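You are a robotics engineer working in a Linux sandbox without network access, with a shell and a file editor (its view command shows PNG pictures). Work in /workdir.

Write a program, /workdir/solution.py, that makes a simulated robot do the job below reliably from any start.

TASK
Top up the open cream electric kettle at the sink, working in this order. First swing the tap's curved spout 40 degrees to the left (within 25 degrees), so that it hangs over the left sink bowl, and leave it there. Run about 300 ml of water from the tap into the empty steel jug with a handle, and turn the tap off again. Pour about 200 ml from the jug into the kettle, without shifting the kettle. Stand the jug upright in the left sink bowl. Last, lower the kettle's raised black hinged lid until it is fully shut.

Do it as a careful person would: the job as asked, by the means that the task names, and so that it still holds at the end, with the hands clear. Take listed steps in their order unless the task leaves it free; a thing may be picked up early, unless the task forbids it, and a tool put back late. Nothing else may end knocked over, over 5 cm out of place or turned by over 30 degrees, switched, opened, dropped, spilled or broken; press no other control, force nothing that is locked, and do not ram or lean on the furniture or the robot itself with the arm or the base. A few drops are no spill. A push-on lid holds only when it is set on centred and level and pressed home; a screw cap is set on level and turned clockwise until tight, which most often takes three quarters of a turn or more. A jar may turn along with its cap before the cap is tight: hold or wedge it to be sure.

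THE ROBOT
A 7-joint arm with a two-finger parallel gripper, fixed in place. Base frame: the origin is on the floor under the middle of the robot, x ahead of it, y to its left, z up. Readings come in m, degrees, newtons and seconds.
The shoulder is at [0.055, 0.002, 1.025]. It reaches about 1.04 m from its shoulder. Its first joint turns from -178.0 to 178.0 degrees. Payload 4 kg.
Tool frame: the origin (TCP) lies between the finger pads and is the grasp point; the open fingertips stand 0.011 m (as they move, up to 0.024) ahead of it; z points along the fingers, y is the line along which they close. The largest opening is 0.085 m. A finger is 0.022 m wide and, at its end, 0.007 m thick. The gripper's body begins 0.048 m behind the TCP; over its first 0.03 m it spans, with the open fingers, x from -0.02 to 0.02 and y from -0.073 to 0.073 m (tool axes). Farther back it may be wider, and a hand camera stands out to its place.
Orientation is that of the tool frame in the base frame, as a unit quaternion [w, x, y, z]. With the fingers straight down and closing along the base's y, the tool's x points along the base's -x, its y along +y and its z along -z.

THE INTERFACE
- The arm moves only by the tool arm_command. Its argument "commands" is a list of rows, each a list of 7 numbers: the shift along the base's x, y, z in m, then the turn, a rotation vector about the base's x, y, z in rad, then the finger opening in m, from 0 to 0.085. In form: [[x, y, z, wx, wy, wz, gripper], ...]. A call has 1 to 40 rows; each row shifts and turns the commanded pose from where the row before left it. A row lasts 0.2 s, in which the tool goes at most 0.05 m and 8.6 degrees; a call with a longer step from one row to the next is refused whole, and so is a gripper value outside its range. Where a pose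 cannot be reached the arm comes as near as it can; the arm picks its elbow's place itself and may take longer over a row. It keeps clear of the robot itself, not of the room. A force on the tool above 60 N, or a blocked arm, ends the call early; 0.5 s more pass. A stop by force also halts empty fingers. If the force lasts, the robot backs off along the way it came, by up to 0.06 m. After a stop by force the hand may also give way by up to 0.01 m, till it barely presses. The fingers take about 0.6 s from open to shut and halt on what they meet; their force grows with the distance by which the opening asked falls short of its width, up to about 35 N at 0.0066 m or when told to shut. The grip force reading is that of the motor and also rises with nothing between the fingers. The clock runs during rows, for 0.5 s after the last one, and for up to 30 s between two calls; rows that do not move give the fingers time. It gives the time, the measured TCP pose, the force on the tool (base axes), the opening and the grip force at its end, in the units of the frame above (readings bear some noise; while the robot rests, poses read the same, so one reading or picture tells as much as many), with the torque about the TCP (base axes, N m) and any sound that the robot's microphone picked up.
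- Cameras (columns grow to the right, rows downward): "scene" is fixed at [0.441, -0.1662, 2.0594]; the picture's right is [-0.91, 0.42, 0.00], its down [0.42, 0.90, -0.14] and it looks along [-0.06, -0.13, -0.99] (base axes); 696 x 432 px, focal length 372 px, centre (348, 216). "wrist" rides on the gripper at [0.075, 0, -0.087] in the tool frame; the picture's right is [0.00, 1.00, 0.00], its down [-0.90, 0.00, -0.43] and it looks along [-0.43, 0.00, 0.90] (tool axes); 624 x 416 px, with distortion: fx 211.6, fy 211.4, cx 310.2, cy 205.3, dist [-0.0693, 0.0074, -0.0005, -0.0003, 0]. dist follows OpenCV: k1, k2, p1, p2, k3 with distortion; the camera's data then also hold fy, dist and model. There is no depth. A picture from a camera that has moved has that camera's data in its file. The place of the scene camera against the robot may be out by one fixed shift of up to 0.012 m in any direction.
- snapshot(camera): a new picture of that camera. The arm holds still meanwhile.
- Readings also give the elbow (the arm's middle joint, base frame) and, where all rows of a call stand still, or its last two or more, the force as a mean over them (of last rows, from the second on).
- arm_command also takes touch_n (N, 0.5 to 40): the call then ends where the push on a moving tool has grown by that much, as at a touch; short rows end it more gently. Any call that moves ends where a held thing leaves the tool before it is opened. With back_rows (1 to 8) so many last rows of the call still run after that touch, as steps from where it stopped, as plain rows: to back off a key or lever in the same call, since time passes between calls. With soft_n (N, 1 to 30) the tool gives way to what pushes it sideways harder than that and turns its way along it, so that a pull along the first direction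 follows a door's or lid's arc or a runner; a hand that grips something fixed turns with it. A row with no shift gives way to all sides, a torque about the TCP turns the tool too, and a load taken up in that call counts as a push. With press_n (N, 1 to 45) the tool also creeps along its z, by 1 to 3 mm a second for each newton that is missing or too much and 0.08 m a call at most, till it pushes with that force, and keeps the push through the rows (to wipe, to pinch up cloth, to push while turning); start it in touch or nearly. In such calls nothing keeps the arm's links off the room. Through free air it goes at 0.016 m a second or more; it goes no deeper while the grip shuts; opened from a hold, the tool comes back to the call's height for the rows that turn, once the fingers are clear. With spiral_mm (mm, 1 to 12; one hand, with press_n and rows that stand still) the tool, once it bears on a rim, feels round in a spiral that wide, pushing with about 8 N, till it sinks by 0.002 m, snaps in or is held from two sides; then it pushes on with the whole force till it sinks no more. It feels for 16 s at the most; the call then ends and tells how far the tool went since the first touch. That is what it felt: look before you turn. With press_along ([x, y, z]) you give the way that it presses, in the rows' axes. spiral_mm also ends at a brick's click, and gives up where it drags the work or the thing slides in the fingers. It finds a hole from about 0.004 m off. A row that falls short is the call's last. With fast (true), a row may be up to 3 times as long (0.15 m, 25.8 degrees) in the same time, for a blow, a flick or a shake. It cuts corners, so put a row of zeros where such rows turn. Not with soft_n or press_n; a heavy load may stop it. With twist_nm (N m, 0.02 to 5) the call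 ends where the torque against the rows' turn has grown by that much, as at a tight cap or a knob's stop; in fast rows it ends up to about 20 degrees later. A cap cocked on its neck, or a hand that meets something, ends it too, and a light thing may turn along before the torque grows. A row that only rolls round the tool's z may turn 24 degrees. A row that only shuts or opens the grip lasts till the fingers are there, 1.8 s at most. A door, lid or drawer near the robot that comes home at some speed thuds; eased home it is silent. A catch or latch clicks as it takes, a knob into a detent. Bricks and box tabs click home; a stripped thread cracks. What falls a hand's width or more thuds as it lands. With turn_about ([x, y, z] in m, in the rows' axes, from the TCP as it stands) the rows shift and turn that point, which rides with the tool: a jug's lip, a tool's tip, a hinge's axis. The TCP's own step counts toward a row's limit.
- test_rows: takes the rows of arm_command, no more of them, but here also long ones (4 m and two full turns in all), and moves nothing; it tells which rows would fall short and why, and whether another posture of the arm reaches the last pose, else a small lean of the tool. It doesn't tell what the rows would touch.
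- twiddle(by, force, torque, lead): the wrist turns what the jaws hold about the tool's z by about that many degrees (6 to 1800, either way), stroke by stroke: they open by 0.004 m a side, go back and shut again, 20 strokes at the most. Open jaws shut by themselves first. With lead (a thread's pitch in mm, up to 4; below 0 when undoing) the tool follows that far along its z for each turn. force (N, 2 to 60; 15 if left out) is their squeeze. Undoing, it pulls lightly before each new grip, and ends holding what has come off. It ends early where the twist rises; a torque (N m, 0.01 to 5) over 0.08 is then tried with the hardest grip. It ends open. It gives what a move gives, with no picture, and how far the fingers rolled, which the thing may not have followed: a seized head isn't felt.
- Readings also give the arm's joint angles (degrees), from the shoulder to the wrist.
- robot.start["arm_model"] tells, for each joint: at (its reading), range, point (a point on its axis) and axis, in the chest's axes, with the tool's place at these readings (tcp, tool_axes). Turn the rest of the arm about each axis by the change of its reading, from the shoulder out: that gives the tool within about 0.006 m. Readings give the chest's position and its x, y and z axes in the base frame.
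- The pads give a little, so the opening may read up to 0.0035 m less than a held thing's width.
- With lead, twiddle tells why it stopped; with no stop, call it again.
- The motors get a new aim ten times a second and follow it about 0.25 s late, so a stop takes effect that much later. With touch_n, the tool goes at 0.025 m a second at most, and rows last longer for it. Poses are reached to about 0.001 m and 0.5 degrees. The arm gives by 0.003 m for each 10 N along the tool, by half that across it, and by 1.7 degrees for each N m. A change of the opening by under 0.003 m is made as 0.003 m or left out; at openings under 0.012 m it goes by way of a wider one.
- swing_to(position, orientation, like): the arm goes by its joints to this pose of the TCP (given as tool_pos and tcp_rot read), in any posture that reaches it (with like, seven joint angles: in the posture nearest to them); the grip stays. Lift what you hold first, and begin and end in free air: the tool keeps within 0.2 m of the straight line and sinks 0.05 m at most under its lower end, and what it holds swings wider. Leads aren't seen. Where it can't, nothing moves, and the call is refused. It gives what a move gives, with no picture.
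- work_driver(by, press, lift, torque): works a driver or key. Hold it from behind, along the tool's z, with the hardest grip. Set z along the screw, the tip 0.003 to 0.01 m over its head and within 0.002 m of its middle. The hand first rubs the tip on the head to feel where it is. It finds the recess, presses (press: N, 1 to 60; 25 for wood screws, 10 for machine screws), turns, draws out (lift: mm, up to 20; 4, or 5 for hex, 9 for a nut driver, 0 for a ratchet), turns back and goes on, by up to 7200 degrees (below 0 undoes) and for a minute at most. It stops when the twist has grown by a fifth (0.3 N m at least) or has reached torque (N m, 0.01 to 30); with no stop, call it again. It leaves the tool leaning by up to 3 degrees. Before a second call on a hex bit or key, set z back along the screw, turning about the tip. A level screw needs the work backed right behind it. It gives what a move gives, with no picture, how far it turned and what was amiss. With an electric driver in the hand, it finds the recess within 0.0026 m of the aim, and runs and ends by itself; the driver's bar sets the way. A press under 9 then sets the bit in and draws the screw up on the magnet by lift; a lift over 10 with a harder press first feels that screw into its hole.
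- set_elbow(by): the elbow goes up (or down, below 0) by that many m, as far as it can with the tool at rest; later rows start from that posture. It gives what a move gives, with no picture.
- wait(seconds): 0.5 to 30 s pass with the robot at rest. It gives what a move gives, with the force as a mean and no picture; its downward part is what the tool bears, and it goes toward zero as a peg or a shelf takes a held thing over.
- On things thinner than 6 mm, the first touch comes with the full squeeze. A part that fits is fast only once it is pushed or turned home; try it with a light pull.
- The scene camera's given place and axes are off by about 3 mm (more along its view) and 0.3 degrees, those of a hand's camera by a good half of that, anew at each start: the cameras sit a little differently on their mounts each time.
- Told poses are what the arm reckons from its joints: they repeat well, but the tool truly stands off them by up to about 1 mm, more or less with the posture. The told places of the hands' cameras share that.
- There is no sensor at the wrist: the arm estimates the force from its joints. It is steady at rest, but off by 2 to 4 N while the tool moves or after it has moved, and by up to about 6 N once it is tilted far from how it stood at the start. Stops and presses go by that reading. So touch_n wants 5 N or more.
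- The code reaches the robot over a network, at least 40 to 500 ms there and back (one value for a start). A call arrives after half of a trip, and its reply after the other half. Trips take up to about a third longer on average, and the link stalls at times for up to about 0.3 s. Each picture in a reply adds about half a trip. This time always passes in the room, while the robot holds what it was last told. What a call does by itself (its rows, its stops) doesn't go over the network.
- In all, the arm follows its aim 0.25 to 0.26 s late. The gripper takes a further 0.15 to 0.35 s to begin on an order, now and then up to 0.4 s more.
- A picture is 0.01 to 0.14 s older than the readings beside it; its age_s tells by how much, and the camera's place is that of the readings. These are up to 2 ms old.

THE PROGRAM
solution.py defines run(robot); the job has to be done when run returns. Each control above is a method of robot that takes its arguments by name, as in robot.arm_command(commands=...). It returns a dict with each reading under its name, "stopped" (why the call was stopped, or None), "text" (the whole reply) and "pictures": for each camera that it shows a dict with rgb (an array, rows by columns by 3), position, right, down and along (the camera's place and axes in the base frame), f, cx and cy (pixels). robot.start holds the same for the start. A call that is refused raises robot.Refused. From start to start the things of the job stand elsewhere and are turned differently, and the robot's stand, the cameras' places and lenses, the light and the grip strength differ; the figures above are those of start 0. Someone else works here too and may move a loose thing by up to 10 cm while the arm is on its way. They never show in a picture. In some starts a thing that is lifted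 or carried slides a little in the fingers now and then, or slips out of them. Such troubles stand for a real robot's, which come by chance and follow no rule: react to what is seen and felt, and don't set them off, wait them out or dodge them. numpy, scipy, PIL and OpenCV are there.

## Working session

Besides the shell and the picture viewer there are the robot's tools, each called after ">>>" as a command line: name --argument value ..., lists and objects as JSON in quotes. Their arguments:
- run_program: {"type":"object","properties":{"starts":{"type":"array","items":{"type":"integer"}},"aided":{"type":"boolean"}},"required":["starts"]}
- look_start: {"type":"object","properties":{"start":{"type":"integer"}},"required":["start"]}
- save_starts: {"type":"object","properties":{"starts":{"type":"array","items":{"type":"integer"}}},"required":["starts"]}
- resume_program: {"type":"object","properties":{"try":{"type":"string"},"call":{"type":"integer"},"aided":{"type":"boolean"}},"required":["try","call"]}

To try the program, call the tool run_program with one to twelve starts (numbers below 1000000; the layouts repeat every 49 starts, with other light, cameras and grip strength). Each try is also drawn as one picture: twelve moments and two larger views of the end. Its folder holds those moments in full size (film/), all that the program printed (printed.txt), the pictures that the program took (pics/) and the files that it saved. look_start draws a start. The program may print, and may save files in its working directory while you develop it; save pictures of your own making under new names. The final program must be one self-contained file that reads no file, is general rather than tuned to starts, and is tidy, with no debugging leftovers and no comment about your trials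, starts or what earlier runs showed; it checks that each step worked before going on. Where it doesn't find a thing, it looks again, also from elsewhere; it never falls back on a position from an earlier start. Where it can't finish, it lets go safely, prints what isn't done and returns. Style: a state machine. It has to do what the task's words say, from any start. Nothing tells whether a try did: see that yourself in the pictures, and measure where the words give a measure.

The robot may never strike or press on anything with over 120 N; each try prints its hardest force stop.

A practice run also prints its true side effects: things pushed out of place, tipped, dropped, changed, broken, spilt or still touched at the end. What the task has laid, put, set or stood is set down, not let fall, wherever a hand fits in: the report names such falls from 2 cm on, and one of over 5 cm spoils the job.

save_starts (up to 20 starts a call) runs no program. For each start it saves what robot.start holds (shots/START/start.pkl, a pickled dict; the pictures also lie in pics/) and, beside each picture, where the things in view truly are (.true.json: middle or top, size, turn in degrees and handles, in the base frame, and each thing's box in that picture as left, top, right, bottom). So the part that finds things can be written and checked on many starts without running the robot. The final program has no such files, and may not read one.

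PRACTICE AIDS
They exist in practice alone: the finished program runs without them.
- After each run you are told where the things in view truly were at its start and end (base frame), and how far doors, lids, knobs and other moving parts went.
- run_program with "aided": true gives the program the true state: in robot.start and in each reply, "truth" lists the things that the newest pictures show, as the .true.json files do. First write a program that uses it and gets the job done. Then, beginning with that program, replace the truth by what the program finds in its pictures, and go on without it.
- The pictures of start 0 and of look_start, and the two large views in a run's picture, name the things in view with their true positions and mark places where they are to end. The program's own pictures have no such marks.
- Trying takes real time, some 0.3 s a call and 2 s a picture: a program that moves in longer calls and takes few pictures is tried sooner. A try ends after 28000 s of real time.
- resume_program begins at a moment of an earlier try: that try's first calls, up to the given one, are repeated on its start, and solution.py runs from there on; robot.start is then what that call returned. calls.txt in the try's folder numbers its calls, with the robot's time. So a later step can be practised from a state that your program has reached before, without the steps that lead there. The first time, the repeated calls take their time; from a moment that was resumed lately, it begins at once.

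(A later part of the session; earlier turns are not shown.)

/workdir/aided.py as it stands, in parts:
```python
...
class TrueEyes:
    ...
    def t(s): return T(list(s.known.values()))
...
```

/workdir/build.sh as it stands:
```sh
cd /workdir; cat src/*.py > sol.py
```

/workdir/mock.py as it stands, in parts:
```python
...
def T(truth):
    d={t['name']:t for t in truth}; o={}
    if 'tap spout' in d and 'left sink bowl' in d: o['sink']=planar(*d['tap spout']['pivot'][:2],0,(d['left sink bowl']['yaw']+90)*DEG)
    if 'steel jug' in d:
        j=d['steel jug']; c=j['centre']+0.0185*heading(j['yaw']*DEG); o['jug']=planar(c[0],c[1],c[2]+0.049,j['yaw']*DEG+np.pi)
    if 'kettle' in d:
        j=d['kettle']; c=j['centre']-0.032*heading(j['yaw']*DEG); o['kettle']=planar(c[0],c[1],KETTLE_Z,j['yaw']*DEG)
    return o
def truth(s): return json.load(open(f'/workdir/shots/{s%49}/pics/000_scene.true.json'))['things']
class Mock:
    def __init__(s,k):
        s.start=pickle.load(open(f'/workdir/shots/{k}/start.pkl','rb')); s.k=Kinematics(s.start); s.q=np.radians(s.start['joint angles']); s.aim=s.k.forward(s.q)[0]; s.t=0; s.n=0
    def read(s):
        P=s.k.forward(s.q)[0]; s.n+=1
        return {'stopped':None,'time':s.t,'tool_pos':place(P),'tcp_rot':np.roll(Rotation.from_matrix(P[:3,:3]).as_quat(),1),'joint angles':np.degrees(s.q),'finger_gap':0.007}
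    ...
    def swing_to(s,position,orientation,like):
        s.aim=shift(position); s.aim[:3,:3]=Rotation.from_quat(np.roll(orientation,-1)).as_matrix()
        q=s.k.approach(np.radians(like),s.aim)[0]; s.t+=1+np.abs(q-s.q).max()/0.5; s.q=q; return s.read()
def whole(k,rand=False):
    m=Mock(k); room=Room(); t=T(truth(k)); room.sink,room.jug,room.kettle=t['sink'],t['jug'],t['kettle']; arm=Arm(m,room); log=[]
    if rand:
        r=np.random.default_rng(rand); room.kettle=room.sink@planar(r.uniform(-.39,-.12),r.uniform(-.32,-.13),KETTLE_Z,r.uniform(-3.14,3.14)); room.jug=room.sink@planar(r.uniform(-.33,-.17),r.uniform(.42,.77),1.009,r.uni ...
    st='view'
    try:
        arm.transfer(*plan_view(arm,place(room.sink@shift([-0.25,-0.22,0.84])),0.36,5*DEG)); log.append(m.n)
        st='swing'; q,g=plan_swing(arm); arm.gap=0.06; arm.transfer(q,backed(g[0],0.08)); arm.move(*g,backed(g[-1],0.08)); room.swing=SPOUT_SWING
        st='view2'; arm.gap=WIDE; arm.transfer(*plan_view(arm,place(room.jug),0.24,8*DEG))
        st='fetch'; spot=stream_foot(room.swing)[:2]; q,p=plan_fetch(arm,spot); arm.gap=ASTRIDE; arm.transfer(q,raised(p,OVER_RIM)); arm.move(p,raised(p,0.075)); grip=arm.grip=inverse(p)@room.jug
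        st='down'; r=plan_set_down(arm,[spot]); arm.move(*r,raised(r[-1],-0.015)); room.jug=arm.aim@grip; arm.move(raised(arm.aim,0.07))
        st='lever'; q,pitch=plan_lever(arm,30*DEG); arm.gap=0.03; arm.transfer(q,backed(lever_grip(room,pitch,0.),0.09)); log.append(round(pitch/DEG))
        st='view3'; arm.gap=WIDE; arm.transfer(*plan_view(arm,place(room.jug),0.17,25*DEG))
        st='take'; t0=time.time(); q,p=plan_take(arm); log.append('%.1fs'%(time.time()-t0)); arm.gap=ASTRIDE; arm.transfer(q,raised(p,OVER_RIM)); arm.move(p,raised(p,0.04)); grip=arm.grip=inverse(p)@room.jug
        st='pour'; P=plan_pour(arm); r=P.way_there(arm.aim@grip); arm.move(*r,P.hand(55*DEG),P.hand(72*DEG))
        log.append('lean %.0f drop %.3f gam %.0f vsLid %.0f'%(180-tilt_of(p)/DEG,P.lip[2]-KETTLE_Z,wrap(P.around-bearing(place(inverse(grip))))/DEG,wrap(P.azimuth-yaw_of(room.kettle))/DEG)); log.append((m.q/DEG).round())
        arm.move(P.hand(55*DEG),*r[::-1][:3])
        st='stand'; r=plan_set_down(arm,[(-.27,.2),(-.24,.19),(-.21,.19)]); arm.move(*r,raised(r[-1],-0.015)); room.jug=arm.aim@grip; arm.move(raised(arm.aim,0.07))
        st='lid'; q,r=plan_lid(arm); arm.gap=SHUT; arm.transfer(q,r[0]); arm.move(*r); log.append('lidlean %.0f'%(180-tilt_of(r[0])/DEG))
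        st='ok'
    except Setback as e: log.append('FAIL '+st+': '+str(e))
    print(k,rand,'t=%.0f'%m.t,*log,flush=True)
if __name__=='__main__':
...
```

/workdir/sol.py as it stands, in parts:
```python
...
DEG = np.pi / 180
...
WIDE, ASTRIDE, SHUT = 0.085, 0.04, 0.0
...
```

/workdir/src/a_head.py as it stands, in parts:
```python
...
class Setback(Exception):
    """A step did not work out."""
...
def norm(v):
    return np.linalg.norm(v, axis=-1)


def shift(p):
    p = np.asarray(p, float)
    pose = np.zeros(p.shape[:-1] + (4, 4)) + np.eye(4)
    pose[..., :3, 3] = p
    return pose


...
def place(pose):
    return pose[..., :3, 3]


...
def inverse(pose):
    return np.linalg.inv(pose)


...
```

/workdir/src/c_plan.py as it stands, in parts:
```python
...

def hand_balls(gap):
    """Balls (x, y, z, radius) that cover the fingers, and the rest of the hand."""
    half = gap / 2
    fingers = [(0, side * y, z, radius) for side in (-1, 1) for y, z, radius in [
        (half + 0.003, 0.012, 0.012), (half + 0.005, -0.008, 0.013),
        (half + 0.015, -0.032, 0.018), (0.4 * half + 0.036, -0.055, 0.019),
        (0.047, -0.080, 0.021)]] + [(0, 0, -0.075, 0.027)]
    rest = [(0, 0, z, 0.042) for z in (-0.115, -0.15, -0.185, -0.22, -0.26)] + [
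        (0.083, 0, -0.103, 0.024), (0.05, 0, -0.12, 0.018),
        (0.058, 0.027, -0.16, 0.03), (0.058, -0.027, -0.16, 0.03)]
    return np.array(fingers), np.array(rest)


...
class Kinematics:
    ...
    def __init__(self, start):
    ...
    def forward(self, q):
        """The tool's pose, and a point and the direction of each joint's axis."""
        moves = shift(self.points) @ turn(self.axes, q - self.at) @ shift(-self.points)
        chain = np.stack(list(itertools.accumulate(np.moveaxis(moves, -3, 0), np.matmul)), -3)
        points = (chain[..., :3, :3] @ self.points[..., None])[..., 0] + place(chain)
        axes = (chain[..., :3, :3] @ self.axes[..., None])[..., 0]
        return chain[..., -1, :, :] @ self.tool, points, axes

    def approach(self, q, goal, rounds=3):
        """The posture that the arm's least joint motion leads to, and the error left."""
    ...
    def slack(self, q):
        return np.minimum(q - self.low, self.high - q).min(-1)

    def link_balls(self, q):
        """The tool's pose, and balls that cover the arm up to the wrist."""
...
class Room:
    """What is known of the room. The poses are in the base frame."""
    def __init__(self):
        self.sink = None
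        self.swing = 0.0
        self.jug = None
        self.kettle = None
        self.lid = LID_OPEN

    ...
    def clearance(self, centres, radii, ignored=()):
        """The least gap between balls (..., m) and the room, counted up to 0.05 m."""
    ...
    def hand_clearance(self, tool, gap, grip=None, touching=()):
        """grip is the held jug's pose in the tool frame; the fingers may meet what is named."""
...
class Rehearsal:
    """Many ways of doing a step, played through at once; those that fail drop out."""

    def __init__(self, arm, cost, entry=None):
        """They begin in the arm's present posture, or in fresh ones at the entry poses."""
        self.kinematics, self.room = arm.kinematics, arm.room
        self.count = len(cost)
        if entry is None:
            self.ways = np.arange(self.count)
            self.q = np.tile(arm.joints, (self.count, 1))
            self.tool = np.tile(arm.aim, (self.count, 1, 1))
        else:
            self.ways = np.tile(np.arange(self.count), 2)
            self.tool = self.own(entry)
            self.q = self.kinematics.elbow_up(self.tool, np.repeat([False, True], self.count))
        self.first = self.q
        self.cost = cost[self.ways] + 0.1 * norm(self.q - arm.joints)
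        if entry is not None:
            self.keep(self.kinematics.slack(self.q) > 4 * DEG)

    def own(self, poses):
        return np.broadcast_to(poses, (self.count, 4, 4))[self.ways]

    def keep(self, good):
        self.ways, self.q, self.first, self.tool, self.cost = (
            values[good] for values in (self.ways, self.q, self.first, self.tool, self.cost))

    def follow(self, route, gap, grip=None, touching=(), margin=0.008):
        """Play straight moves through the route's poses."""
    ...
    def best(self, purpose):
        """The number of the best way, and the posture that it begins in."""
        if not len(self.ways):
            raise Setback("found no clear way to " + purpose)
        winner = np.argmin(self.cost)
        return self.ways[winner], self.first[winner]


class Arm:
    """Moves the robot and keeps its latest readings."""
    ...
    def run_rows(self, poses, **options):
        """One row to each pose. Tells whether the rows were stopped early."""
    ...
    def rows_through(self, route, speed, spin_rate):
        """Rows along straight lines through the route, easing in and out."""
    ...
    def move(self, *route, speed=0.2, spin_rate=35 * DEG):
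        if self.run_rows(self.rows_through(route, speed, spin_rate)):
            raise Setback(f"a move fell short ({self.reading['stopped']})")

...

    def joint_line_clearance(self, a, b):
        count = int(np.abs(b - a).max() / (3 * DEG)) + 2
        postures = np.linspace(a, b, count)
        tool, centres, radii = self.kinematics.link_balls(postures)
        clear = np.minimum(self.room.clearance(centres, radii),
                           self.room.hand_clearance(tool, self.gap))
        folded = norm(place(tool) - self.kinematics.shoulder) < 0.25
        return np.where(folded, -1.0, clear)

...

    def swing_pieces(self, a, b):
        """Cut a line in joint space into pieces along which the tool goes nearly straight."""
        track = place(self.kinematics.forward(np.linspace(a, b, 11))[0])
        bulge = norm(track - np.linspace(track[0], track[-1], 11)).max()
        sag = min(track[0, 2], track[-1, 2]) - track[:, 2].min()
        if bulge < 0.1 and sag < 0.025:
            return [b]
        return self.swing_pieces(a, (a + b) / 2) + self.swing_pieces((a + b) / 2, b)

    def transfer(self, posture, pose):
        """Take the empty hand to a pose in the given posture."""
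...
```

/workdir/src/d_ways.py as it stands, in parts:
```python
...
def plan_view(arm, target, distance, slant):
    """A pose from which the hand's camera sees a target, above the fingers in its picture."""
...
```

```bash
cd /workdir; cat runs/010_start1/log.txt
```

```text
1 swing_to {'position': [0.349, -0.085, 1.153], 'orientation': [0.077, -0.519, 0.846, -0.098], 'like': [-81.025, -18.621, -41.887, 98.162, -17.032, 82.209, -77.477]} time: 3.9 | tool_pos: [0.3494, -0.0846, 1.1527] | force: [1.9, -0.3, 1.0] | finger_gap: 0.085 | gripper_force: 0.0 | joint angles: [-79.6, -18.2, -41.5, 98.1, -16.2, 81.9, -78.6]
2 swing_to {'position': [0.403, -0.158, 1.141], 'orientation': [-0.02, 0.859, -0.485, 0.16], 'like': [-49.291, -4.549, -20.861, 95.926, -3.775, 69.925, -29.94]} time: 7.2 | tool_pos: [0.4025, -0.1585, 1.1409] | force: [-0.1, -0.5, 1.3] | finger_gap: 0.085 | gripper_force: 0.2 | joint angles: [-55.1, -4.4, -25.8, 95.7, -4.6, 70.2, -29.2]
3 swing_to {'position': [0.403, -0.269, 1.11], 'orientation': [0.064, 0.927, -0.319, 0.184], 'like': [-38.306, 0.947, 0.22, 98.195, -0.236, 58.356, 0.611]} time: 9.5 | tool_pos: [0.4024, -0.2694, 1.1097] | force: [0.9, 1.0, 1.5] | finger_gap: 0.085 | gripper_force: 0.1 | joint angles: [-57.4, 1.6, -19.3, 97.6, 0.4, 58.4, -0.3]
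4 snapshot {'camera': 'wrist'} taken
5 swing_to {'position': [0.259, -0.434, 1.173], 'orientation': [0.168, 0.827, -0.5, 0.195], 'like': [-70.605, 1.694, -8.374, 88.976, 5.803, 59.987, -1.584]} time: 12.0 | tool_pos: [0.2595, -0.4334, 1.1731] | force: [0.4, -1.0, 1.5] | finger_gap: 0.085 | gripper_force: 0.1 | joint angles: [-67.4, 1.7, -5.2, 88.8, 5.7, 60.3, -1.6]
6 swing_to {'position': [0.16, -0.528, 1.11], 'orientation': [0.124, 0.758, -0.623, 0.151], 'like': [-79.558, 14.636, 0.095, 82.003, -0.384, 60.862, 0.947]} time: 13.4 | tool_pos: [0.1599, -0.5279, 1.1096] | force: [0.8, -0.4, 1.9] | finger_gap: 0.085 | gripper_force: 0.0 | joint angles: [-77.0, 14.8, 3.6, 81.7, -1.7, 61.4, 1.8]
7 snapshot {'camera': 'wrist'} taken
8 arm_command {'commands': '3 rows gap 0.060'} time: 16.0 | tool_pos: [0.1599, -0.5281, 1.1096] | force: [1.9, -1.6, 1.4] | mean force: [0.61, -1.07, 1.5] | finger_gap: 0.0605 | gripper_force: 0.1 | joint angles: [-76.9, 14.8, 3.6, 81.7, -1.6, 61.3, 1.8]
9 swing_to {'position': [0.273, -0.465, 1.225], 'orientation': [0.103, 0.78, -0.546, 0.287], 'like': [-70.714, 3.158, 0.627, 81.004, -10.884, 61.876, 3.622]} time: 18.1 | tool_pos: [0.2718, -0.4654, 1.2244] | force: [3.5, -0.8, 3.8] | finger_gap: 0.0605 | gripper_force: 0.1 | joint angles: [-72.2, 3.3, -1.1, 80.9, -10.3, 61.8, 3.1]
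10 swing_to {'position': [0.281, -0.46, 1.288], 'orientation': [0.201, 0.84, -0.407, 0.298], 'like': [-64.807, -0.389, 2.845, 77.207, -5.961, 61.443, 16.761]} time: 20.4 | tool_pos: [0.2815, -0.4599, 1.2872] | force: [0.4, -2.3, -0.5] | finger_gap: 0.0605 | gripper_force: 0.1 | joint angles: [-70.1, -0.3, -2.2, 77.4, -6.5, 61.2, 17.1]
11 swing_to {'position': [0.327, -0.43, 1.296], 'orientation': [0.164, 0.835, -0.396, 0.346], 'like': [-63.558, -2.202, 0.514, 79.376, -10.965, 59.082, 15.242]} time: 21.4 | tool_pos: [0.3276, -0.4297, 1.2956] | force: [1.0, -0.3, 1.1] | finger_gap: 0.0605 | gripper_force: 0.0 | joint angles: [-67.6, -2.0, -3.6, 79.1, -11.0, 59.3, 15.1]
12 arm_command {'commands': '19 rows gap 0.060', 'touch_n': 10} time: 25.8 | tool_pos: [0.3625, -0.4736, 1.2396] | force: [1.7, 1.5, 4.6] | finger_gap: 0.0605 | gripper_force: 0.0 | joint angles: [-65.6, 4.6, -4.1, 82.7, -9.7, 49.0, 14.4]
13 arm_command {'commands': '3 rows gap 0.015'} time: 27.9 | tool_pos: [0.362, -0.4737, 1.2398] | force: [-0.2, 3.8, 4.7] | mean force: [1.1, 2.7, 4.7] | finger_gap: 0.023 | gripper_force: 44.8 | joint angles: [-65.7, 4.6, -4.1, 82.6, -10.0, 49.1, 14.8]
14 arm_command {'commands': '14 rows gap 0.015'} time: 31.3 | tool_pos: [0.4852, -0.4299, 1.2403] | force: [-2.4, 3.4, 4.5] | finger_gap: 0.023 | gripper_force: 44.8 | joint angles: [-26.2, 23.7, 0.2, 57.3, 40.6, 79.3, -65.2]
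15 arm_command {'commands': '3 rows gap 0.060'} time: 33.1 | tool_pos: [0.4861, -0.4305, 1.2398] | force: [-0.4, 0.5, 2.7] | mean force: [-1.19, 1.14, 3.12] | finger_gap: 0.0597 | gripper_force: 0.1 | joint angles: [-26.4, 23.5, 0.1, 57.7, 40.5, 78.8, -64.9]
16 arm_command {'commands': '7 rows gap 0.060'} time: 35.1 | tool_pos: [0.4863, -0.3739, 1.2969] | force: [1.4, -0.7, 1.2] | finger_gap: 0.0597 | gripper_force: 0.0 | joint angles: [-19.9, 22.2, 0.2, 49.0, 41.8, 90.4, -62.9]
17 arm_command {'commands': '3 rows gap 0.085'} time: 36.8 | tool_pos: [0.4863, -0.3741, 1.2967] | force: [1.6, -1.0, 1.3] | mean force: [1.54, -0.82, 1.19] | finger_gap: 0.085 | gripper_force: 0.0 | joint angles: [-20.0, 22.2, 0.2, 49.0, 41.8, 90.4, -62.9]
18 swing_to {'position': [0.628, 0.015, 1.082], 'orientation': [-0.004, 0.947, 0.011, 0.321], 'like': [1.4, 11.594, 0.007, 98.713, 0.125, 32.19, -0.188]} time: 40.8 | tool_pos: [0.6275, 0.015, 1.0825] | force: [1.9, -1.0, 0.4] | finger_gap: 0.085 | gripper_force: 0.1 | joint angles: [0.7, 11.6, -0.9, 98.7, 0.6, 32.1, -0.7]
19 snapshot {'camera': 'wrist'} taken
20 arm_command {'commands': '3 rows gap 0.040'} time: 45.0 | tool_pos: [0.6276, 0.0145, 1.0824] | force: [2.1, -1.3, 0.3] | mean force: [1.89, -1.37, 0.34] | finger_gap: 0.0398 | gripper_force: 0.0 | joint angles: [0.6, 11.6, -0.9, 98.7, 0.6, 32.1, -0.6]
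21 swing_to {'position': [0.701, 0.07, 1.064], 'orientation': [-0.003, 0.966, 0.011, 0.259], 'like': [7.581, 26.048, 0.025, 76.946, 4.261, 47.232, -8.336]} time: 46.8 | tool_pos: [0.7015, 0.0697, 1.0634] | force: [0.3, -1.7, -0.3] | finger_gap: 0.0398 | gripper_force: 0.1 | joint angles: [7.8, 26.0, 0.5, 77.1, 3.8, 47.0, -8.0]
22 snapshot {'camera': 'wrist'} taken
23 arm_command {'commands': '17 rows gap 0.040', 'touch_n': 8} time: 51.2 | tool_pos: [0.7012, 0.0697, 0.9928] | force: [2.9, -0.3, 3.2] | finger_gap: 0.0398 | gripper_force: 0.1 | joint angles: [8.1, 29.1, 0.9, 85.6, 4.4, 35.3, -9.0]
24 arm_command {'commands': '3 rows gap 0.000'} time: 53.0 | tool_pos: [0.7019, 0.0697, 0.9939] | force: [2.4, -0.4, 2.5] | mean force: [2.46, -0.35, 2.67] | finger_gap: 0.0082 | gripper_force: 44.4 | joint angles: [8.4, 29.1, 1.1, 85.6, 4.7, 35.4, -9.1]
25 arm_command {'commands': '9 rows gap 0.000'} time: 55.4 | tool_pos: [0.7012, 0.0699, 1.0685] | force: [1.3, -0.4, -1.8] | finger_gap: 0.0074 | gripper_force: 45.0 | joint angles: [8.0, 25.9, 0.6, 76.4, 3.9, 48.0, -8.1]
26 snapshot {'camera': 'wrist'} taken
27 arm_command {'commands': '35 rows gap 0.000'} time: 64.1 | tool_pos: [0.545, -0.3629, 0.7688] | force: [1.5, -0.4, -1.3] | finger_gap: 0.0074 | gripper_force: 45.2 | joint angles: [-27.1, 46.7, 10.0, 105.8, 12.0, -1.5, -25.0]
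28 snapshot {'camera': 'wrist'} taken
29 arm_command {'commands': '5 rows gap 0.000'} time: 66.0 | tool_pos: [0.5444, -0.3633, 0.7438] | force: [0.2, 0.2, -0.2] | finger_gap: 0.0074 | gripper_force: 44.4 | joint angles: [-26.7, 49.9, 10.8, 105.8, 11.5, -4.7, -25.2]
30 arm_command {'commands': '13 rows gap 0.000', 'touch_n': 6} time: 68.4 | tool_pos: [0.5443, -0.3634, 0.7293] | force: [1.2, -1.5, 2.2] | finger_gap: 0.0074 | gripper_force: 44.5 | joint angles: [-25.3, 52.0, 12.2, 105.8, 10.5, -6.5, -25.4] | stopped in row 9: the force on the tool changed by as much as was asked; the commanded pose now lies on the row's line, as far along as the tool got
31 arm_command {'commands': '3 rows gap 0.040'} time: 70.1 | tool_pos: [0.5446, -0.3634, 0.7289] | force: [1.8, -0.2, 2.4] | mean force: [1.62, -0.48, 2.23] | finger_gap: 0.0402 | gripper_force: 0.0 | joint angles: [-26.2, 51.9, 11.4, 105.8, 10.8, -6.7, -25.4]
32 arm_command {'commands': '7 rows gap 0.040'} time: 72.8 | tool_pos: [0.5442, -0.3637, 0.7979] | force: [1.8, -0.1, 2.0] | finger_gap: 0.0402 | gripper_force: 0.0 | joint angles: [-27.6, 43.1, 9.3, 105.5, 11.7, 2.3, -24.0]
33 arm_command {'commands': '3 rows gap 0.085'} time: 74.7 | tool_pos: [0.5442, -0.3636, 0.7979] | force: [1.6, -0.3, 2.0] | mean force: [1.74, -0.18, 1.99] | finger_gap: 0.0846 | gripper_force: 0.0 | joint angles: [-27.6, 43.0, 9.3, 105.5, 11.7, 2.3, -24.0]
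34 swing_to {'position': [0.494, -0.388, 0.909], 'orientation': [0.132, 0.837, -0.367, 0.384], 'like': [-41.748, 28.892, -0.332, 122.743, -3.141, -19.56, -2.441]} time: 77.3 | tool_pos: [0.4935, -0.3878, 0.9075] | force: [2.2, -0.9, 2.4] | finger_gap: 0.085 | gripper_force: 0.0 | joint angles: [-41.4, 29.1, 0.2, 122.9, -2.2, -19.9, -3.3]
35 swing_to {'position': [0.45, -0.35, 0.818], 'orientation': [0.114, 0.885, -0.337, 0.3], 'like': [-42.469, 35.962, -0.27, 127.632, 0.556, -21.095, 0.003]} time: 78.5 | tool_pos: [0.4495, -0.3495, 0.8159] | force: [2.6, -1.9, 1.2] | finger_gap: 0.0846 | gripper_force: 0.1 | joint angles: [-41.6, 36.3, 0.7, 128.0, 1.1, -22.0, -1.0]
36 snapshot {'camera': 'wrist'} taken
37 arm_command {'commands': '3 rows gap 0.030'} time: 81.2 | tool_pos: [0.4504, -0.35, 0.8177] | force: [0.3, -1.2, 0.8] | mean force: [2.31, -1.43, 1.52] | finger_gap: 0.0304 | gripper_force: 0.0 | joint angles: [-41.6, 36.0, 0.6, 127.6, 1.1, -21.0, -1.0]
38 swing_to {'position': [0.46, -0.404, 0.879], 'orientation': [0.131, 0.848, -0.396, 0.327], 'like': [-45.223, 30.486, -0.984, 120.747, -9.526, -12.618, 4.543]} time: 82.7 | tool_pos: [0.4603, -0.4039, 0.8798] | force: [3.0, -0.3, 2.7] | finger_gap: 0.0304 | gripper_force: 0.0 | joint angles: [-44.4, 30.4, 0.1, 120.7, -7.1, -12.2, 2.2]
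39 swing_to {'position': [0.33, -0.492, 0.81], 'orientation': [0.026, 0.825, -0.533, 0.186], 'like': [-66.826, 39.547, -0.495, 103.764, -28.134, 19.185, 26.072]} time: 84.6 | tool_pos: [0.4059, -0.4471, 0.8471] | force: [2.6, 3.4, 3.3] | finger_gap: 0.0304 | gripper_force: 0.0 | joint angles: [-44.9, 33.9, 9.0, 110.7, -21.2, 7.8, 12.3] | stops so far: 1, the hardest at 67 N | stopped: the force on the tool passed its limit at 67 N (the readings are from after the stop); the commanded pose is now the measured one
```

```bash
cd /workdir && python3 - <<'E'
s=open('src/c_plan.py').read()
a=s.index('    def joint_line_clearance'); b=s.index('    def swing_pieces')
s=s[:a]+'''    def posture_clearance(self, postures):
        tool, centres, radii = self.kinematics.link_balls(postures)
        clear = np.minimum(self.room.clearance(centres, radii),
                           self.room.hand_clearance(tool, self.gap))
        folded = norm(place(tool) - self.kinematics.shoulder) < 0.25
        return np.where(folded, -1.0, clear)

    def joint_line_is_clear(self, a, b):
        """Only next to its ends may a line be as tight as they are."""
        steps = np.arange(int(np.abs(b - a).max() / (2 * DEG)) + 2)
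        clear = self.posture_clearance(np.linspace(a, b, len(steps)))
        need = np.minimum(clear[0] + 0.0015 * steps, clear[-1] + 0.0015 * steps[::-1]) - 0.003
        return bool((clear >= np.minimum(need, 0.032)).all())

    def joint_route(self, goal, count=4000):
        """Corners of a short, clear path in joint space, by way of free postures if need be."""
        start = self.joints
        if self.joint_line_is_clear(start, goal):
            return [goal]
        shares, spread = self.random.uniform(0, 1, (2, count, 1))
        lift = np.array([0, -0.8, 0, -0.5, 0, 0.5, 0])
        stops = (start + shares * (goal - start)
                 + spread * (lift + self.random.normal(0, 0.4, (count, 7))))
        stops = stops[(self.kinematics.slack(stops) > 5 * DEG) & (self.posture_clearance(stops) > 0.04)]
        stops = stops[np.argsort(norm(stops - start) + norm(stops - goal))]
        firsts, lasts = [], []
        for stop in stops[:500]:
            first, last = self.joint_line_is_clear(start, stop), self.joint_line_is_clear(stop, goal)
            if first and last:
                return [stop, goal]
            pairs = [(stop, other) for other in lasts[:3] if first]
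            pairs += [(other, stop) for other in firsts[:3] if last]
            for a, b in pairs:
                if self.joint_line_is_clear(a, b):
                    return [a, b, goal]
            firsts += [stop] * first
            lasts += [stop] * last
        raise Setback("found no clear way across")

'''+s[b:]
open('src/c_plan.py','w').write(s)
s=open('mock.py').read()
s=s.replace("q=s.k.approach(np.radians(like),s.aim)[0]; s.t+=","q=s.k.approach(np.radians(like),s.aim)[0]; s.least=min(s.least,s.arm.posture_clearance(np.linspace(s.q,q,30)).min()); s.sw+=1; s.t+=")
s=s.replace("s.t=0; s.n=0","s.t=0; s.n=0; s.least=1; s.sw=0").replace("arm=Arm(m,room); log=[]","m.arm=arm=Arm(m,room); log=[]; T0=time.time()")
s=s.replace("print(k,rand,'t=%.0f'%m.t,","print(k,rand,'t=%.0f cpu %.1f least %.3f swings %d'%(m.t,time.time()-T0,m.least,m.sw),")
s=s.replace("place(room.jug),0.17,25*DEG","place(room.jug),0.2,20*DEG").replace("st='lever';","st='v'; arm.gap=WIDE; arm.transfer(*plan_view(arm,place(room.jug),0.2,20*DEG)); st='lever';")
open('mock.py','w').write(s)
E
sh build.sh; (python3 mock.py "range(0,24)" > v/m1.txt &  python3 mock.py "range(24,49)" > v/m2.txt; wait); cat v/m1.txt v/m2.txt | sed 's/\[.*\]//' | cut -c1-150
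```

```text
0 False t=28 cpu 17.5 least 0.033 swings 8 2 FAIL lever: found no clear way across
1 False t=28 cpu 16.9 least 0.032 swings 7 2 FAIL lever: found no clear way across
2 False t=30 cpu 16.2 least 0.019 swings 8 3 FAIL lever: found no clear way across
3 False t=29 cpu 13.1 least 0.019 swings 8 2 FAIL lever: found no clear way across
4 False t=30 cpu 16.5 least 0.032 swings 8 3 FAIL lever: found no clear way across
5 False t=30 cpu 18.2 least 0.032 swings 8 2 FAIL lever: found no clear way across
6 False t=31 cpu 15.6 least 0.019 swings 9 3 FAIL lever: found no clear way across
7 False t=34 cpu 24.1 least 0.019 swings 10 2 15 FAIL view3: found no clear way across
8 False t=0 cpu 12.2 least 1.000 swings 0 FAIL view: found no clear way across
9 False t=29 cpu 15.7 least 0.033 swings 8 2 FAIL lever: found no clear way across
10 False t=28 cpu 16.0 least 0.032 swings 7 2 FAIL lever: found no clear way across
11 False t=29 cpu 21.7 least 0.033 swings 8 3 FAIL lever: found no clear way across
12 False t=32 cpu 20.2 least 0.032 swings 9 3 FAIL lever: found no clear way across
13 False t=29 cpu 17.0 least 0.033 swings 8 2 FAIL lever: found no clear way across
14 False t=28 cpu 14.8 least 0.033 swings 8 2 FAIL lever: found no clear way across
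15 False t=0 cpu 13.0 least 1.000 swings 0 FAIL view: found no clear way across
16 False t=28 cpu 16.2 least 0.033 swings 7 2 FAIL lever: found no clear way across
17 False t=0 cpu 13.5 least 1.000 swings 0 FAIL view: found no clear way across
18 False t=30 cpu 19.5 least 0.032 swings 7 2 FAIL lever: found no clear way across
19 False t=28 cpu 17.0 least 0.033 swings 8 2 FAIL lever: found no clear way across
20 False t=0 cpu 12.1 least 1.000 swings 0 FAIL view: found no clear way across
21 False t=33 cpu 27.9 least 0.033 swings 10 2 15 FAIL view3: found no clear way across
22 False t=28 cpu 19.5 least 0.019 swings 7 2 FAIL lever: found no clear way across
23 False t=29 cpu 15.8 least 0.032 swings 8 2 FAIL lever: found no clear way across
24 False t=29 cpu 18.3 least 0.032 swings 8 3 FAIL lever: found no clear way across
25 False t=0 cpu 11.6 least 1.000 swings 0 FAIL view: found no clear way across
26 False t=29 cpu 14.8 least 0.019 swings 8 2 FAIL lever: found no clear way across
27 False t=33 cpu 23.7 least 0.033 swings 10 2 15 FAIL view3: found no clear way across
28 False t=28 cpu 14.3 least 0.031 swings 8 2 FAIL lever: found no clear way across
29 False t=28 cpu 15.4 least 0.032 swings 7 2 FAIL lever: found no clear way across
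30 False t=30 cpu 22.6 least 0.019 swings 7 2 FAIL lever: found no clear way across
31 False t=27 cpu 14.6 least 0.019 swings 7 2 FAIL lever: found no clear way across
32 False t=31 cpu 16.7 least 0.033 swings 8 3 FAIL lever: found no clear way across
33 False t=0 cpu 11.2 least 1.000 swings 0 FAIL view: found no clear way across
34 False t=0 cpu 12.3 least 1.000 swings 0 FAIL view: found no clear way across
35 False t=31 cpu 16.9 least 0.031 swings 8 2 FAIL lever: found no clear way across
36 False t=29 cpu 16.7 least 0.032 swings 7 1 FAIL lever: found no clear way across
37 False t=34 cpu 27.2 least 0.033 swings 10 2 15 FAIL view3: found no clear way across
38 False t=31 cpu 17.0 least 0.031 swings 9 3 FAIL lever: found no clear way across
39 False t=28 cpu 20.3 least 0.032 swings 8 2 FAIL lever: found no clear way across
40 False t=30 cpu 25.2 least 0.032 swings 7 2 FAIL lever: found no clear way across
41 False t=29 cpu 17.3 least 0.019 swings 8 2 FAIL lever: found no clear way across
42 False t=31 cpu 19.2 least 0.032 swings 9 4 FAIL lever: found no clear way across
43 False t=29 cpu 16.5 least 0.032 swings 8 2 FAIL lever: found no clear way across
44 False t=30 cpu 16.1 least 0.032 swings 8 3 FAIL lever: found no clear way across
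45 False t=28 cpu 18.0 least 0.031 swings 8 2 FAIL lever: found no clear way across
46 False t=28 cpu 15.7 least 0.033 swings 8 2 FAIL lever: found no clear way across
47 False t=29 cpu 15.4 least 0.019 swings 8 2 FAIL lever: found no clear way across
48 False t=0 cpu 11.4 least 1.000 swings 0 FAIL view: found no clear way across
```

```bash
cd /workdir && cat > t3.py <<'E'
from mock import *
for k in (8,15,17,20,25,33,34,48,0,1,36):
    m=Mock(k); room=Room(); t=T(truth(k)); room.sink,room.jug,room.kettle=t['sink'],t['jug'],t['kettle']; arm=Arm(m,room)
    q,p=plan_view(arm,place(room.sink@shift([-0.25,-0.22,0.84])),0.36,5*DEG)
    t0=time.time(); c=arm.posture_clearance(np.linspace(arm.joints,q,16))
    print(k,(arm.joints/DEG).round(),(q/DEG).round(),place(inverse(room.sink)@arm.tool),(c*1000).round().astype(int),'%.3f'%(time.time()-t0))
print(arm.kinematics.low/DEG,arm.kinematics.high/DEG)
E
python3 t3.py
```

```text
8 [-11.  20. -31.  70.  10.  93. 162.] [-77.  12.   0.  90.  -0.  56.   1.] [-0.483  0.444  1.13 ] [ 50  50  50  50  50  50  50  50  50  46 -17   8 -20  39  50  50] 0.004
15 [ -61.   28. -104.   90.   28.   97.  138.] [-79.  21.   0.  77.  -0.  60.   1.] [-0.597  0.386  1.129] [ 50  50  50  50  50  50  50  50  50  50  38   1 -20  26  50  50] 0.004
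17 [  18.   18.   31.   71.   -9.   93. -169.] [-82.  25.   0.  71.  -0.  62.   0.] [-0.465  0.485  1.129] [ 50  50  50  50  50  50  50  50  50  17  -6   0 -24  24  50  50] 0.004
20 [ -67.   31. -107.   90.   30.   99.  143.] [-85.  20.   0.  79.  -0.  59.   1.] [-0.511  0.404  1.129] [ 50  50  50  50  50  50  50  50  50  50  24 -27 -15   6  50  50] 0.004
25 [ -67.   30. -106.   90.   29.   98.  143.] [-83.  25.  -0.  71.  -0.  62.   1.] [-0.564  0.409  1.13 ] [ 50  50  50  50  50  50  50  50  50  50  35 -10 -23  15  50  50] 0.004
33 [ -66.   30. -106.   90.   29.   98.  143.] [-83.  25.  -0.  70.  -0.  62.   1.] [-0.568  0.412  1.129] [ 50  50  50  50  50  50  50  50  50  50  36  -9 -23  15  50  50] 0.004
34 [-11.  20. -35.  70.  12.  93. 159.] [-38.  14.   0.  86.  -0.  57.   1.] [-0.293  0.235  1.129] [ 50  50  50  50  50  50  32  -2 -28   4 -29  -2  39  50  50  50] 0.004
48 [-11.  20. -31.  70.  10.  93. 162.] [-75.  17.   0.  82.  -0.  58.   1.] [-0.533  0.444  1.129] [ 50  50  50  50  50  50  50  50  50  50  -3   1 -20  41  50  50] 0.004
0 [-112.  -30.  -70.   90.  -28.  100. -140.] [-79.  21.  -0.  77.  -0.  60.   1.] [-0.575  0.367  1.129] [50 50 50 45 41 43 50 50 50 50 50 50 50 50 50 50] 0.004
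1 [-112.  -30.  -70.   90.  -28.  100. -140.] [-82.  15.   0.  85.  -0.  57.   1.] [-0.522  0.366  1.129] [50 50 50 48 43 42 46 50 50 50 42 37 50 50 50 50] 0.004
36 [   7.   18.   28.   71.   -8.   93. -160.] [-34.  10.   0.  91.  -0.  56.   1.] [-0.29   0.008  1.129] [34 35 40 46 50 50 50 50 50 50 50 50 50 50 50 50] 0.004
[-175. -126. -175.    2. -175. -117. -175.] [175. 126. 175. 145. 175. 117. 175.]
```

```bash
cd /workdir && python3 - <<'E'
s=open('src/c_plan.py').read()
a=s.index('    def joint_line_is_clear'); 
s=s[:a]+'''    def joint_line_is_clear(self, a, b):
        """Only next to its ends may a line be as tight as they are."""
        steps = np.arange(int(np.abs(b - a).max() / (2 * DEG)) + 2)
        clear = self.posture_clearance(np.linspace(a, b, len(steps)))
        need = np.minimum(clear[0] + 0.0015 * steps, clear[-1] + 0.0015 * steps[::-1]) - 0.003
        return bool((clear >= np.minimum(need, 0.03)).all())

    def joint_route(self, goal, count=2000):
        """Corners of a clear path in joint space, by way of a free posture if need be."""
        start = self.joints
        if self.joint_line_is_clear(start, goal):
            return [goal]
        shares, spread = self.random.uniform(0, 1, (2, count, 1))
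        lift = np.array([0, -0.8, 0, -0.4, 0, 0, 0])
        stops = (start + shares * (goal - start)
                 + spread * (lift + self.random.normal(0, 0.4, (count, 7))))
        free = (self.kinematics.slack(stops) > 5 * DEG) & (self.posture_clearance(stops) > IN_THE_OPEN)
        stops = stops[free][np.argsort((norm(stops - start) + norm(stops - goal))[free])]
        for stop in stops[::5]:
            if self.joint_line_is_clear(start, stop) and self.joint_line_is_clear(stop, goal):
                return [stop, goal]
        raise Setback("found no clear way across")

    def swing_pieces(self, a, b):
        """Cut a line in joint space into pieces along which the tool goes nearly straight."""
        track = place(self.kinematics.forward(np.linspace(a, b, 11))[0])
        bulge = norm(track - np.linspace(track[0], track[-1], 11)).max()
        sag = min(track[0, 2], track[-1, 2]) - track[:, 2].min()
        if bulge < 0.1 and sag < 0.025:
            return [b]
        return self.swing_pieces(a, (a + b) / 2) + self.swing_pieces((a + b) / 2, b)

    def swing(self, posture, pose):
        corners = [self.joints] + self.joint_route(posture)
        stops = [q for a, b in zip(corners, corners[1:]) for q in self.swing_pieces(a, b)]
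        goals = [self.kinematics.forward(q)[0] for q in stops[:-1]] + [pose]
        for q, goal in zip(stops, goals):
            quaternion = np.roll(Rotation.from_matrix(goal[:3, :3]).as_quat(), 1)
            self.reading = self.robot.swing_to(position=place(goal).tolist(),
                                               orientation=quaternion.tolist(),
                                               like=np.degrees(q).tolist())
            self.aim = goal
            if self.reading["stopped"] or norm(place(self.tool) - place(goal)) > 0.01:
                self.aim = self.tool
                raise Setback(f"a swing fell short ({self.reading['stopped']})")

    def way_out(self, posture, pose, count=300):
        """A route of the empty hand from a pose into the open, and the posture that it ends in."""
        if self.posture_clearance(posture) > IN_THE_OPEN and place(pose)[2] > OPEN_Z:
            return [pose], posture
        first, second = self.random.normal(0, 0.06, (2, count, 3))
        second = first + second
        second[:, 2] = np.maximum(OPEN_Z - place(pose)[2], 0) + np.abs(second[:, 2])
        route = [shift(first) @ pose, shift(second) @ pose]
        trial = Rehearsal(self, 3 * (norm(first) + norm(second - first)), start=(posture, pose))
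        trial.follow(route, self.gap, margin=min(self.posture_clearance(posture), 0.01))
        trial.keep(self.posture_clearance(trial.q) > IN_THE_OPEN)
        way, _ = trial.best("the open")
        return [pose] + [corner[way] for corner in route], trial.q[np.argmin(trial.cost)]

    def climb_out(self):
        self.move(*self.way_out(self.joints, self.aim)[0][1:])

    def transfer(self, posture, pose):
        """Take the empty hand to a pose in the given posture."""
        if not self.joint_line_is_clear(self.joints, posture):
            self.climb_out()
        route = [pose]
        if not self.joint_line_is_clear(self.joints, posture):
            route, posture = self.way_out(posture, pose)
        self.swing(posture, route.pop())
        Rehearsal(self, np.zeros(1)).follow(route[::-1], self.gap, margin=0.004).best("go in")
        self.move(*route[::-1])


'''
s=s.replace('''        if self.run_rows(self.rows_through(route, speed, spin_rate)):''','''        if route and self.run_rows(self.rows_through(route, speed, spin_rate)):''')
s=s.replace('''    def __init__(self, arm, cost, entry=None):
        """They begin in the arm's present posture, or in fresh ones at the entry poses."""''','''    def __init__(self, arm, cost, entry=None, start=None):
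        """They begin in fresh postures at the entry poses, or else at a start (posture and pose),
        or else as the arm stands."""''')
s=s.replace('''            self.ways = np.arange(self.count)
            self.q = np.tile(arm.joints, (self.count, 1))
            self.tool = np.tile(arm.aim, (self.count, 1, 1))
''','''            posture, pose = start or (arm.joints, arm.aim)
            self.ways = np.arange(self.count)
            self.q, self.tool = np.tile(posture, (self.count, 1)), self.own(pose)
''')
s=s.replace('''def hand_balls(gap):''','''IN_THE_OPEN, OPEN_Z = 0.04, 1.05  # the clearance and the height from which the hand may swing


def hand_balls(gap):''')
open('src/c_plan.py','w').write(s)
E
sh build.sh; export OMP_NUM_THREADS=1 OPENBLAS_NUM_THREADS=1; (python3 mock.py "range(0,24)" > v/m1.txt &  python3 mock.py "range(24,49)" > v/m2.txt; wait); cat v/m1.txt v/m2.txt | sed 's/\[.*\]//' | cut -c1-150
```

```text
0 False t=82 cpu 7.9 least 0.033 swings 14 2 25 1.2s lean 30 drop 0.031 gam -150 vsLid -53  lidlean 21
1 False t=83 cpu 10.1 least 0.030 swings 14 2 25 2.2s lean 20 drop 0.075 gam 151 vsLid 24  lidlean 2
2 False t=81 cpu 6.1 least 0.019 swings 14 3 25 0.2s lean 20 drop 0.078 gam 148 vsLid -14  lidlean 20
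3 False t=78 cpu 8.0 least 0.019 swings 13 2 25 2.2s lean 30 drop 0.049 gam 159 vsLid -1  lidlean 2
4 False t=77 cpu 8.5 least 0.031 swings 13 3 25 2.5s lean 30 drop 0.039 gam -112 vsLid 37  lidlean 3
5 False t=83 cpu 9.6 least 0.032 swings 14 2 25 2.1s lean 30 drop 0.045 gam 178 vsLid 36  lidlean 8
6 False t=80 cpu 8.7 least 0.019 swings 13 2 25 2.4s lean 20 drop 0.040 gam -120 vsLid 29  lidlean 2
7 False t=82 cpu 8.6 least 0.019 swings 16 2 15 1.9s lean 40 drop 0.045 gam 169 vsLid 39  lidlean 17
8 False t=89 cpu 10.0 least 0.030 swings 14 2 25 2.1s lean 30 drop 0.045 gam 147 vsLid -44  lidlean 1
9 False t=77 cpu 9.3 least 0.033 swings 13 2 25 2.1s lean 20 drop 0.061 gam 175 vsLid -24  lidlean 2
10 False t=73 cpu 7.1 least 0.030 swings 13 2 25 2.1s lean 30 drop 0.034 gam -165 vsLid -41  lidlean 18
11 False t=72 cpu 5.6 least 0.023 swings 13 2 15 0.7s lean 30 drop 0.089 gam -156 vsLid -23  lidlean 3
12 False t=84 cpu 6.9 least 0.032 swings 13 2 25 0.5s lean 20 drop 0.086 gam -106 vsLid -65  lidlean 2
13 False t=78 cpu 9.5 least 0.033 swings 13 2 25 2.3s lean 30 drop 0.075 gam -168 vsLid -15  lidlean 2
14 False t=81 cpu 8.8 least 0.030 swings 16 2 15 1.8s lean 30 drop 0.084 gam 139 vsLid 0  lidlean 7
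15 False t=73 cpu 8.0 least 0.029 swings 13 2 25 2.2s lean 30 drop 0.039 gam 141 vsLid 44  lidlean 8
16 False t=89 cpu 8.9 least 0.030 swings 15 2 25 2.2s lean 20 drop 0.047 gam -122 vsLid 9  lidlean 1
17 False t=83 cpu 10.2 least 0.019 swings 14 2 25 2.6s lean 30 drop 0.044 gam -148 vsLid 45  lidlean 8
18 False t=71 cpu 7.0 least 0.031 swings 12 2 25 2.2s lean 30 drop 0.061 gam 178 vsLid 34  lidlean 3
19 False t=72 cpu 7.8 least 0.029 swings 13 2 25 1.4s lean 30 drop 0.089 gam -164 vsLid 65  lidlean 0
20 False t=82 cpu 11.4 least 0.032 swings 14 2 25 2.3s lean 20 drop 0.073 gam 166 vsLid 25  lidlean 5
21 False t=75 cpu 10.0 least 0.030 swings 14 2 15 2.5s lean 30 drop 0.037 gam 173 vsLid -40  lidlean 9
22 False t=74 cpu 8.6 least 0.018 swings 13 2 25 2.0s lean 20 drop 0.081 gam -153 vsLid -7  lidlean 9
23 False t=78 cpu 9.4 least 0.033 swings 13 2 25 2.1s lean 30 drop 0.054 gam 166 vsLid -27  lidlean 12
24 False t=77 cpu 9.2 least 0.028 swings 15 3 15 2.4s lean 20 drop 0.061 gam 174 vsLid 28  lidlean 0
25 False t=79 cpu 8.8 least 0.033 swings 13 2 25 1.3s lean 20 drop 0.090 gam -113 vsLid -70  lidlean 1
26 False t=83 cpu 7.6 least 0.019 swings 14 2 25 0.9s lean 30 drop 0.088 gam 141 vsLid -59  lidlean 2
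27 False t=61 cpu 6.9 least 0.032 swings 13 2 15 1.2s lean 48 drop 0.082 gam -164 vsLid -12  FAIL stand: found no clear way to set the jug down
28 False t=74 cpu 8.5 least 0.031 swings 14 2 25 2.2s lean 30 drop 0.081 gam -71 vsLid 39  lidlean 7
29 False t=84 cpu 8.7 least 0.030 swings 15 2 25 1.2s lean 30 drop 0.083 gam 162 vsLid -18  lidlean 20
30 False t=87 cpu 8.3 least 0.019 swings 15 2 25 0.9s lean 30 drop 0.048 gam -179 vsLid -17  lidlean 13
31 False t=84 cpu 8.8 least 0.019 swings 15 2 25 1.9s lean 30 drop 0.065 gam 77 vsLid -42  lidlean 0
32 False t=83 cpu 8.3 least 0.033 swings 15 3 15 1.6s lean 30 drop 0.086 gam 152 vsLid 45  lidlean 8
33 False t=77 cpu 9.7 least 0.033 swings 15 3 25 2.3s lean 30 drop 0.077 gam -134 vsLid -44  lidlean 1
34 False t=85 cpu 8.3 least 0.019 swings 13 2 25 0.9s lean 20 drop 0.085 gam 95 vsLid 59  lidlean 4
35 False t=74 cpu 5.2 least 0.032 swings 13 2 25 0.8s lean 30 drop 0.086 gam 170 vsLid 59  lidlean 2
36 False t=92 cpu 9.6 least 0.031 swings 14 1 25 1.2s lean 20 drop 0.068 gam 167 vsLid 44  lidlean 3
37 False t=84 cpu 9.3 least 0.032 swings 15 2 15 2.3s lean 30 drop 0.038 gam -161 vsLid -31  lidlean 11
38 False t=84 cpu 7.8 least 0.032 swings 15 2 25 0.8s lean 20 drop 0.055 gam -175 vsLid 57  lidlean 0
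39 False t=71 cpu 8.4 least 0.030 swings 13 2 25 2.2s lean 30 drop 0.060 gam -178 vsLid 39  lidlean 1
40 False t=82 cpu 9.4 least 0.031 swings 14 2 25 2.1s lean 30 drop 0.034 gam -99 vsLid 44  lidlean 3
41 False t=79 cpu 7.8 least 0.019 swings 13 2 25 1.6s lean 30 drop 0.062 gam 129 vsLid 51  lidlean 2
42 False t=76 cpu 7.5 least 0.031 swings 14 3 25 1.9s lean 40 drop 0.085 gam -73 vsLid 47  lidlean 1
43 False t=82 cpu 10.0 least 0.032 swings 13 2 25 2.5s lean 20 drop 0.050 gam -162 vsLid -25  lidlean 2
44 False t=55 cpu 4.0 least 0.030 swings 12 2 15 0.3s FAIL pour: found no clear way to pour into the kettle
45 False t=75 cpu 8.5 least 0.030 swings 13 3 25 2.4s lean 30 drop 0.070 gam 173 vsLid -38  lidlean 23
46 False t=82 cpu 6.1 least 0.031 swings 14 2 25 0.3s lean 20 drop 0.075 gam 125 vsLid -92  lidlean 20
47 False t=82 cpu 8.8 least 0.019 swings 14 3 25 1.6s lean 20 drop 0.068 gam 167 vsLid 42  lidlean 5
48 False t=72 cpu 8.3 least 0.030 swings 13 2 25 2.5s lean 30 drop 0.038 gam -133 vsLid 30  lidlean 6
```

>>> run_program --starts '[1,0]' --aided true

```text
start 1: the program ran to its end; ended at 0 s after 0 calls; force stops 0; side effects: none; picture: runs/011_start1/film.png
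truly, at the start (base frame, m): tap spout middle [0.425, -0.549, 1.193], turned to 0.0 degrees (shut 0.0, open 75.0); steel jug middle [0.718, 0.027, 0.96], turned -146.0 degrees; kettle middle [0.138, -0.66, 0.743], turned 99.0 degrees; left sink bowl top [0.438, -0.276, 0.645], turned -135.0 degrees; kettle lid middle [0.134, -0.639, 0.901], turned to 81.8 degrees (shut 0.0, open 82.0)
truly, at the end (base frame, m): tap spout middle [0.425, -0.549, 1.193], turned to 0.0 degrees (shut 0.0, open 75.0); steel jug middle [0.718, 0.027, 0.96], turned -146.0 degrees; kettle middle [0.138, -0.66, 0.743], turned 99.0 degrees; left sink bowl top [0.438, -0.276, 0.645], turned -135.0 degrees; kettle lid middle [0.134, -0.639, 0.901], turned to 81.8 degrees (shut 0.0, open 82.0)
truly, parts that move: tap spout turns from 0 (shut) to 75 (open) degrees: 0 at the start, 0 to 0 on the way, 0 at the end; kettle lid turns from 0 (shut) to 82 (open) degrees: 81.8 at the start, 81.8 to 81.8 on the way, 81.8 at the end
Trying to find the sink: found no clear way across.

start 0: the program ran to its end; ended at 230 s after 106 calls; force stops 0; side effects: steel jug is still touched; picture: runs/011_start0/film.png
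truly, at the start (base frame, m): tap spout middle [0.46, -0.584, 1.193], turned to 0.0 degrees (shut 0.0, open 75.0); steel jug middle [0.719, -0.064, 0.96], turned 112.0 degrees; kettle middle [0.166, -0.696, 0.743], turned -89.0 degrees; left sink bowl top [0.474, -0.311, 0.645], turned -135.0 degrees; kettle lid middle [0.166, -0.718, 0.901], turned to 81.8 degrees (shut 0.0, open 82.0)
truly, at the end (base frame, m): tap spout middle [0.52, -0.563, 1.193], turned to -39.8 degrees (shut 0.0, open 75.0); steel jug middle [0.227, -0.47, 1.02], turned 37.0 degrees; kettle middle [0.166, -0.696, 0.743], turned -90.0 degrees; left sink bowl top [0.474, -0.311, 0.645], turned -135.0 degrees; kettle lid middle [0.166, -0.718, 0.901], turned to 81.8 degrees (shut 0.0, open 82.0); spray head middle [0.526, -0.433, 1.056], turned to 10.0 degrees (shut 0.0, open 30.0); tap lever middle [0.476, -0.641, 0.967], turned to -0.0 degrees (shut 0.0, open 50.0)
truly, parts that move: tap spout turns from 0 (shut) to 75 (open) degrees: 0 at the start, -39.8 to 0 on the way, -39.8 at the end; kettle lid turns from 0 (shut) to 82 (open) degrees: 81.8 at the start, 81.8 to 81.8 on the way, 81.8 at the end; spray head turns from 0 (shut) to 30 (open) degrees: 10 at the start, 10 to 10 on the way, 10 at the end; teal tongs arm turns from -3 (shut) to 4 (open) degrees: -3 at the start, -3 to -3 on the way, -3 at the end; tap lever turns from 0 (shut) to 50 (open) degrees: 0 at the start, 0 to 0 on the way, -0 at the end; tongs arm turns from 0 (shut) to 20 (open) degrees: -0 at the start, -0 to -0 on the way, -0 at the end; kettle switch turns from 0 (shut) to 14 (open) degrees: 0 at the start, 0 to 0 on the way, 0 at the end
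lever 0.01 [0.1, -3.6, 0.4]
lever back [-0.8, -7.6, 0.6] None
lever shut True [-0.5, -4.4, 0.5] [ 0.    -0.002  0.   ]
dose 1.2362748868293167 expected 170.0 volume 170.0
lever 0.01 [-0.1, -2.9, 2.4]
lever back [-0.3, -7.9, 0.9] None
lever shut True [-1.0, -3.8, 1.4] [ 0.    -0.002  0.   ]
dose 0.9453866781635952 expected 300.0 volume 300.0
pour: drop 0.03262931013472736 from fingers -176.01924810973833 vs lid 49.82239748014207
Trying to stand the jug in the left bowl: found no clear way to set the jug down.
```

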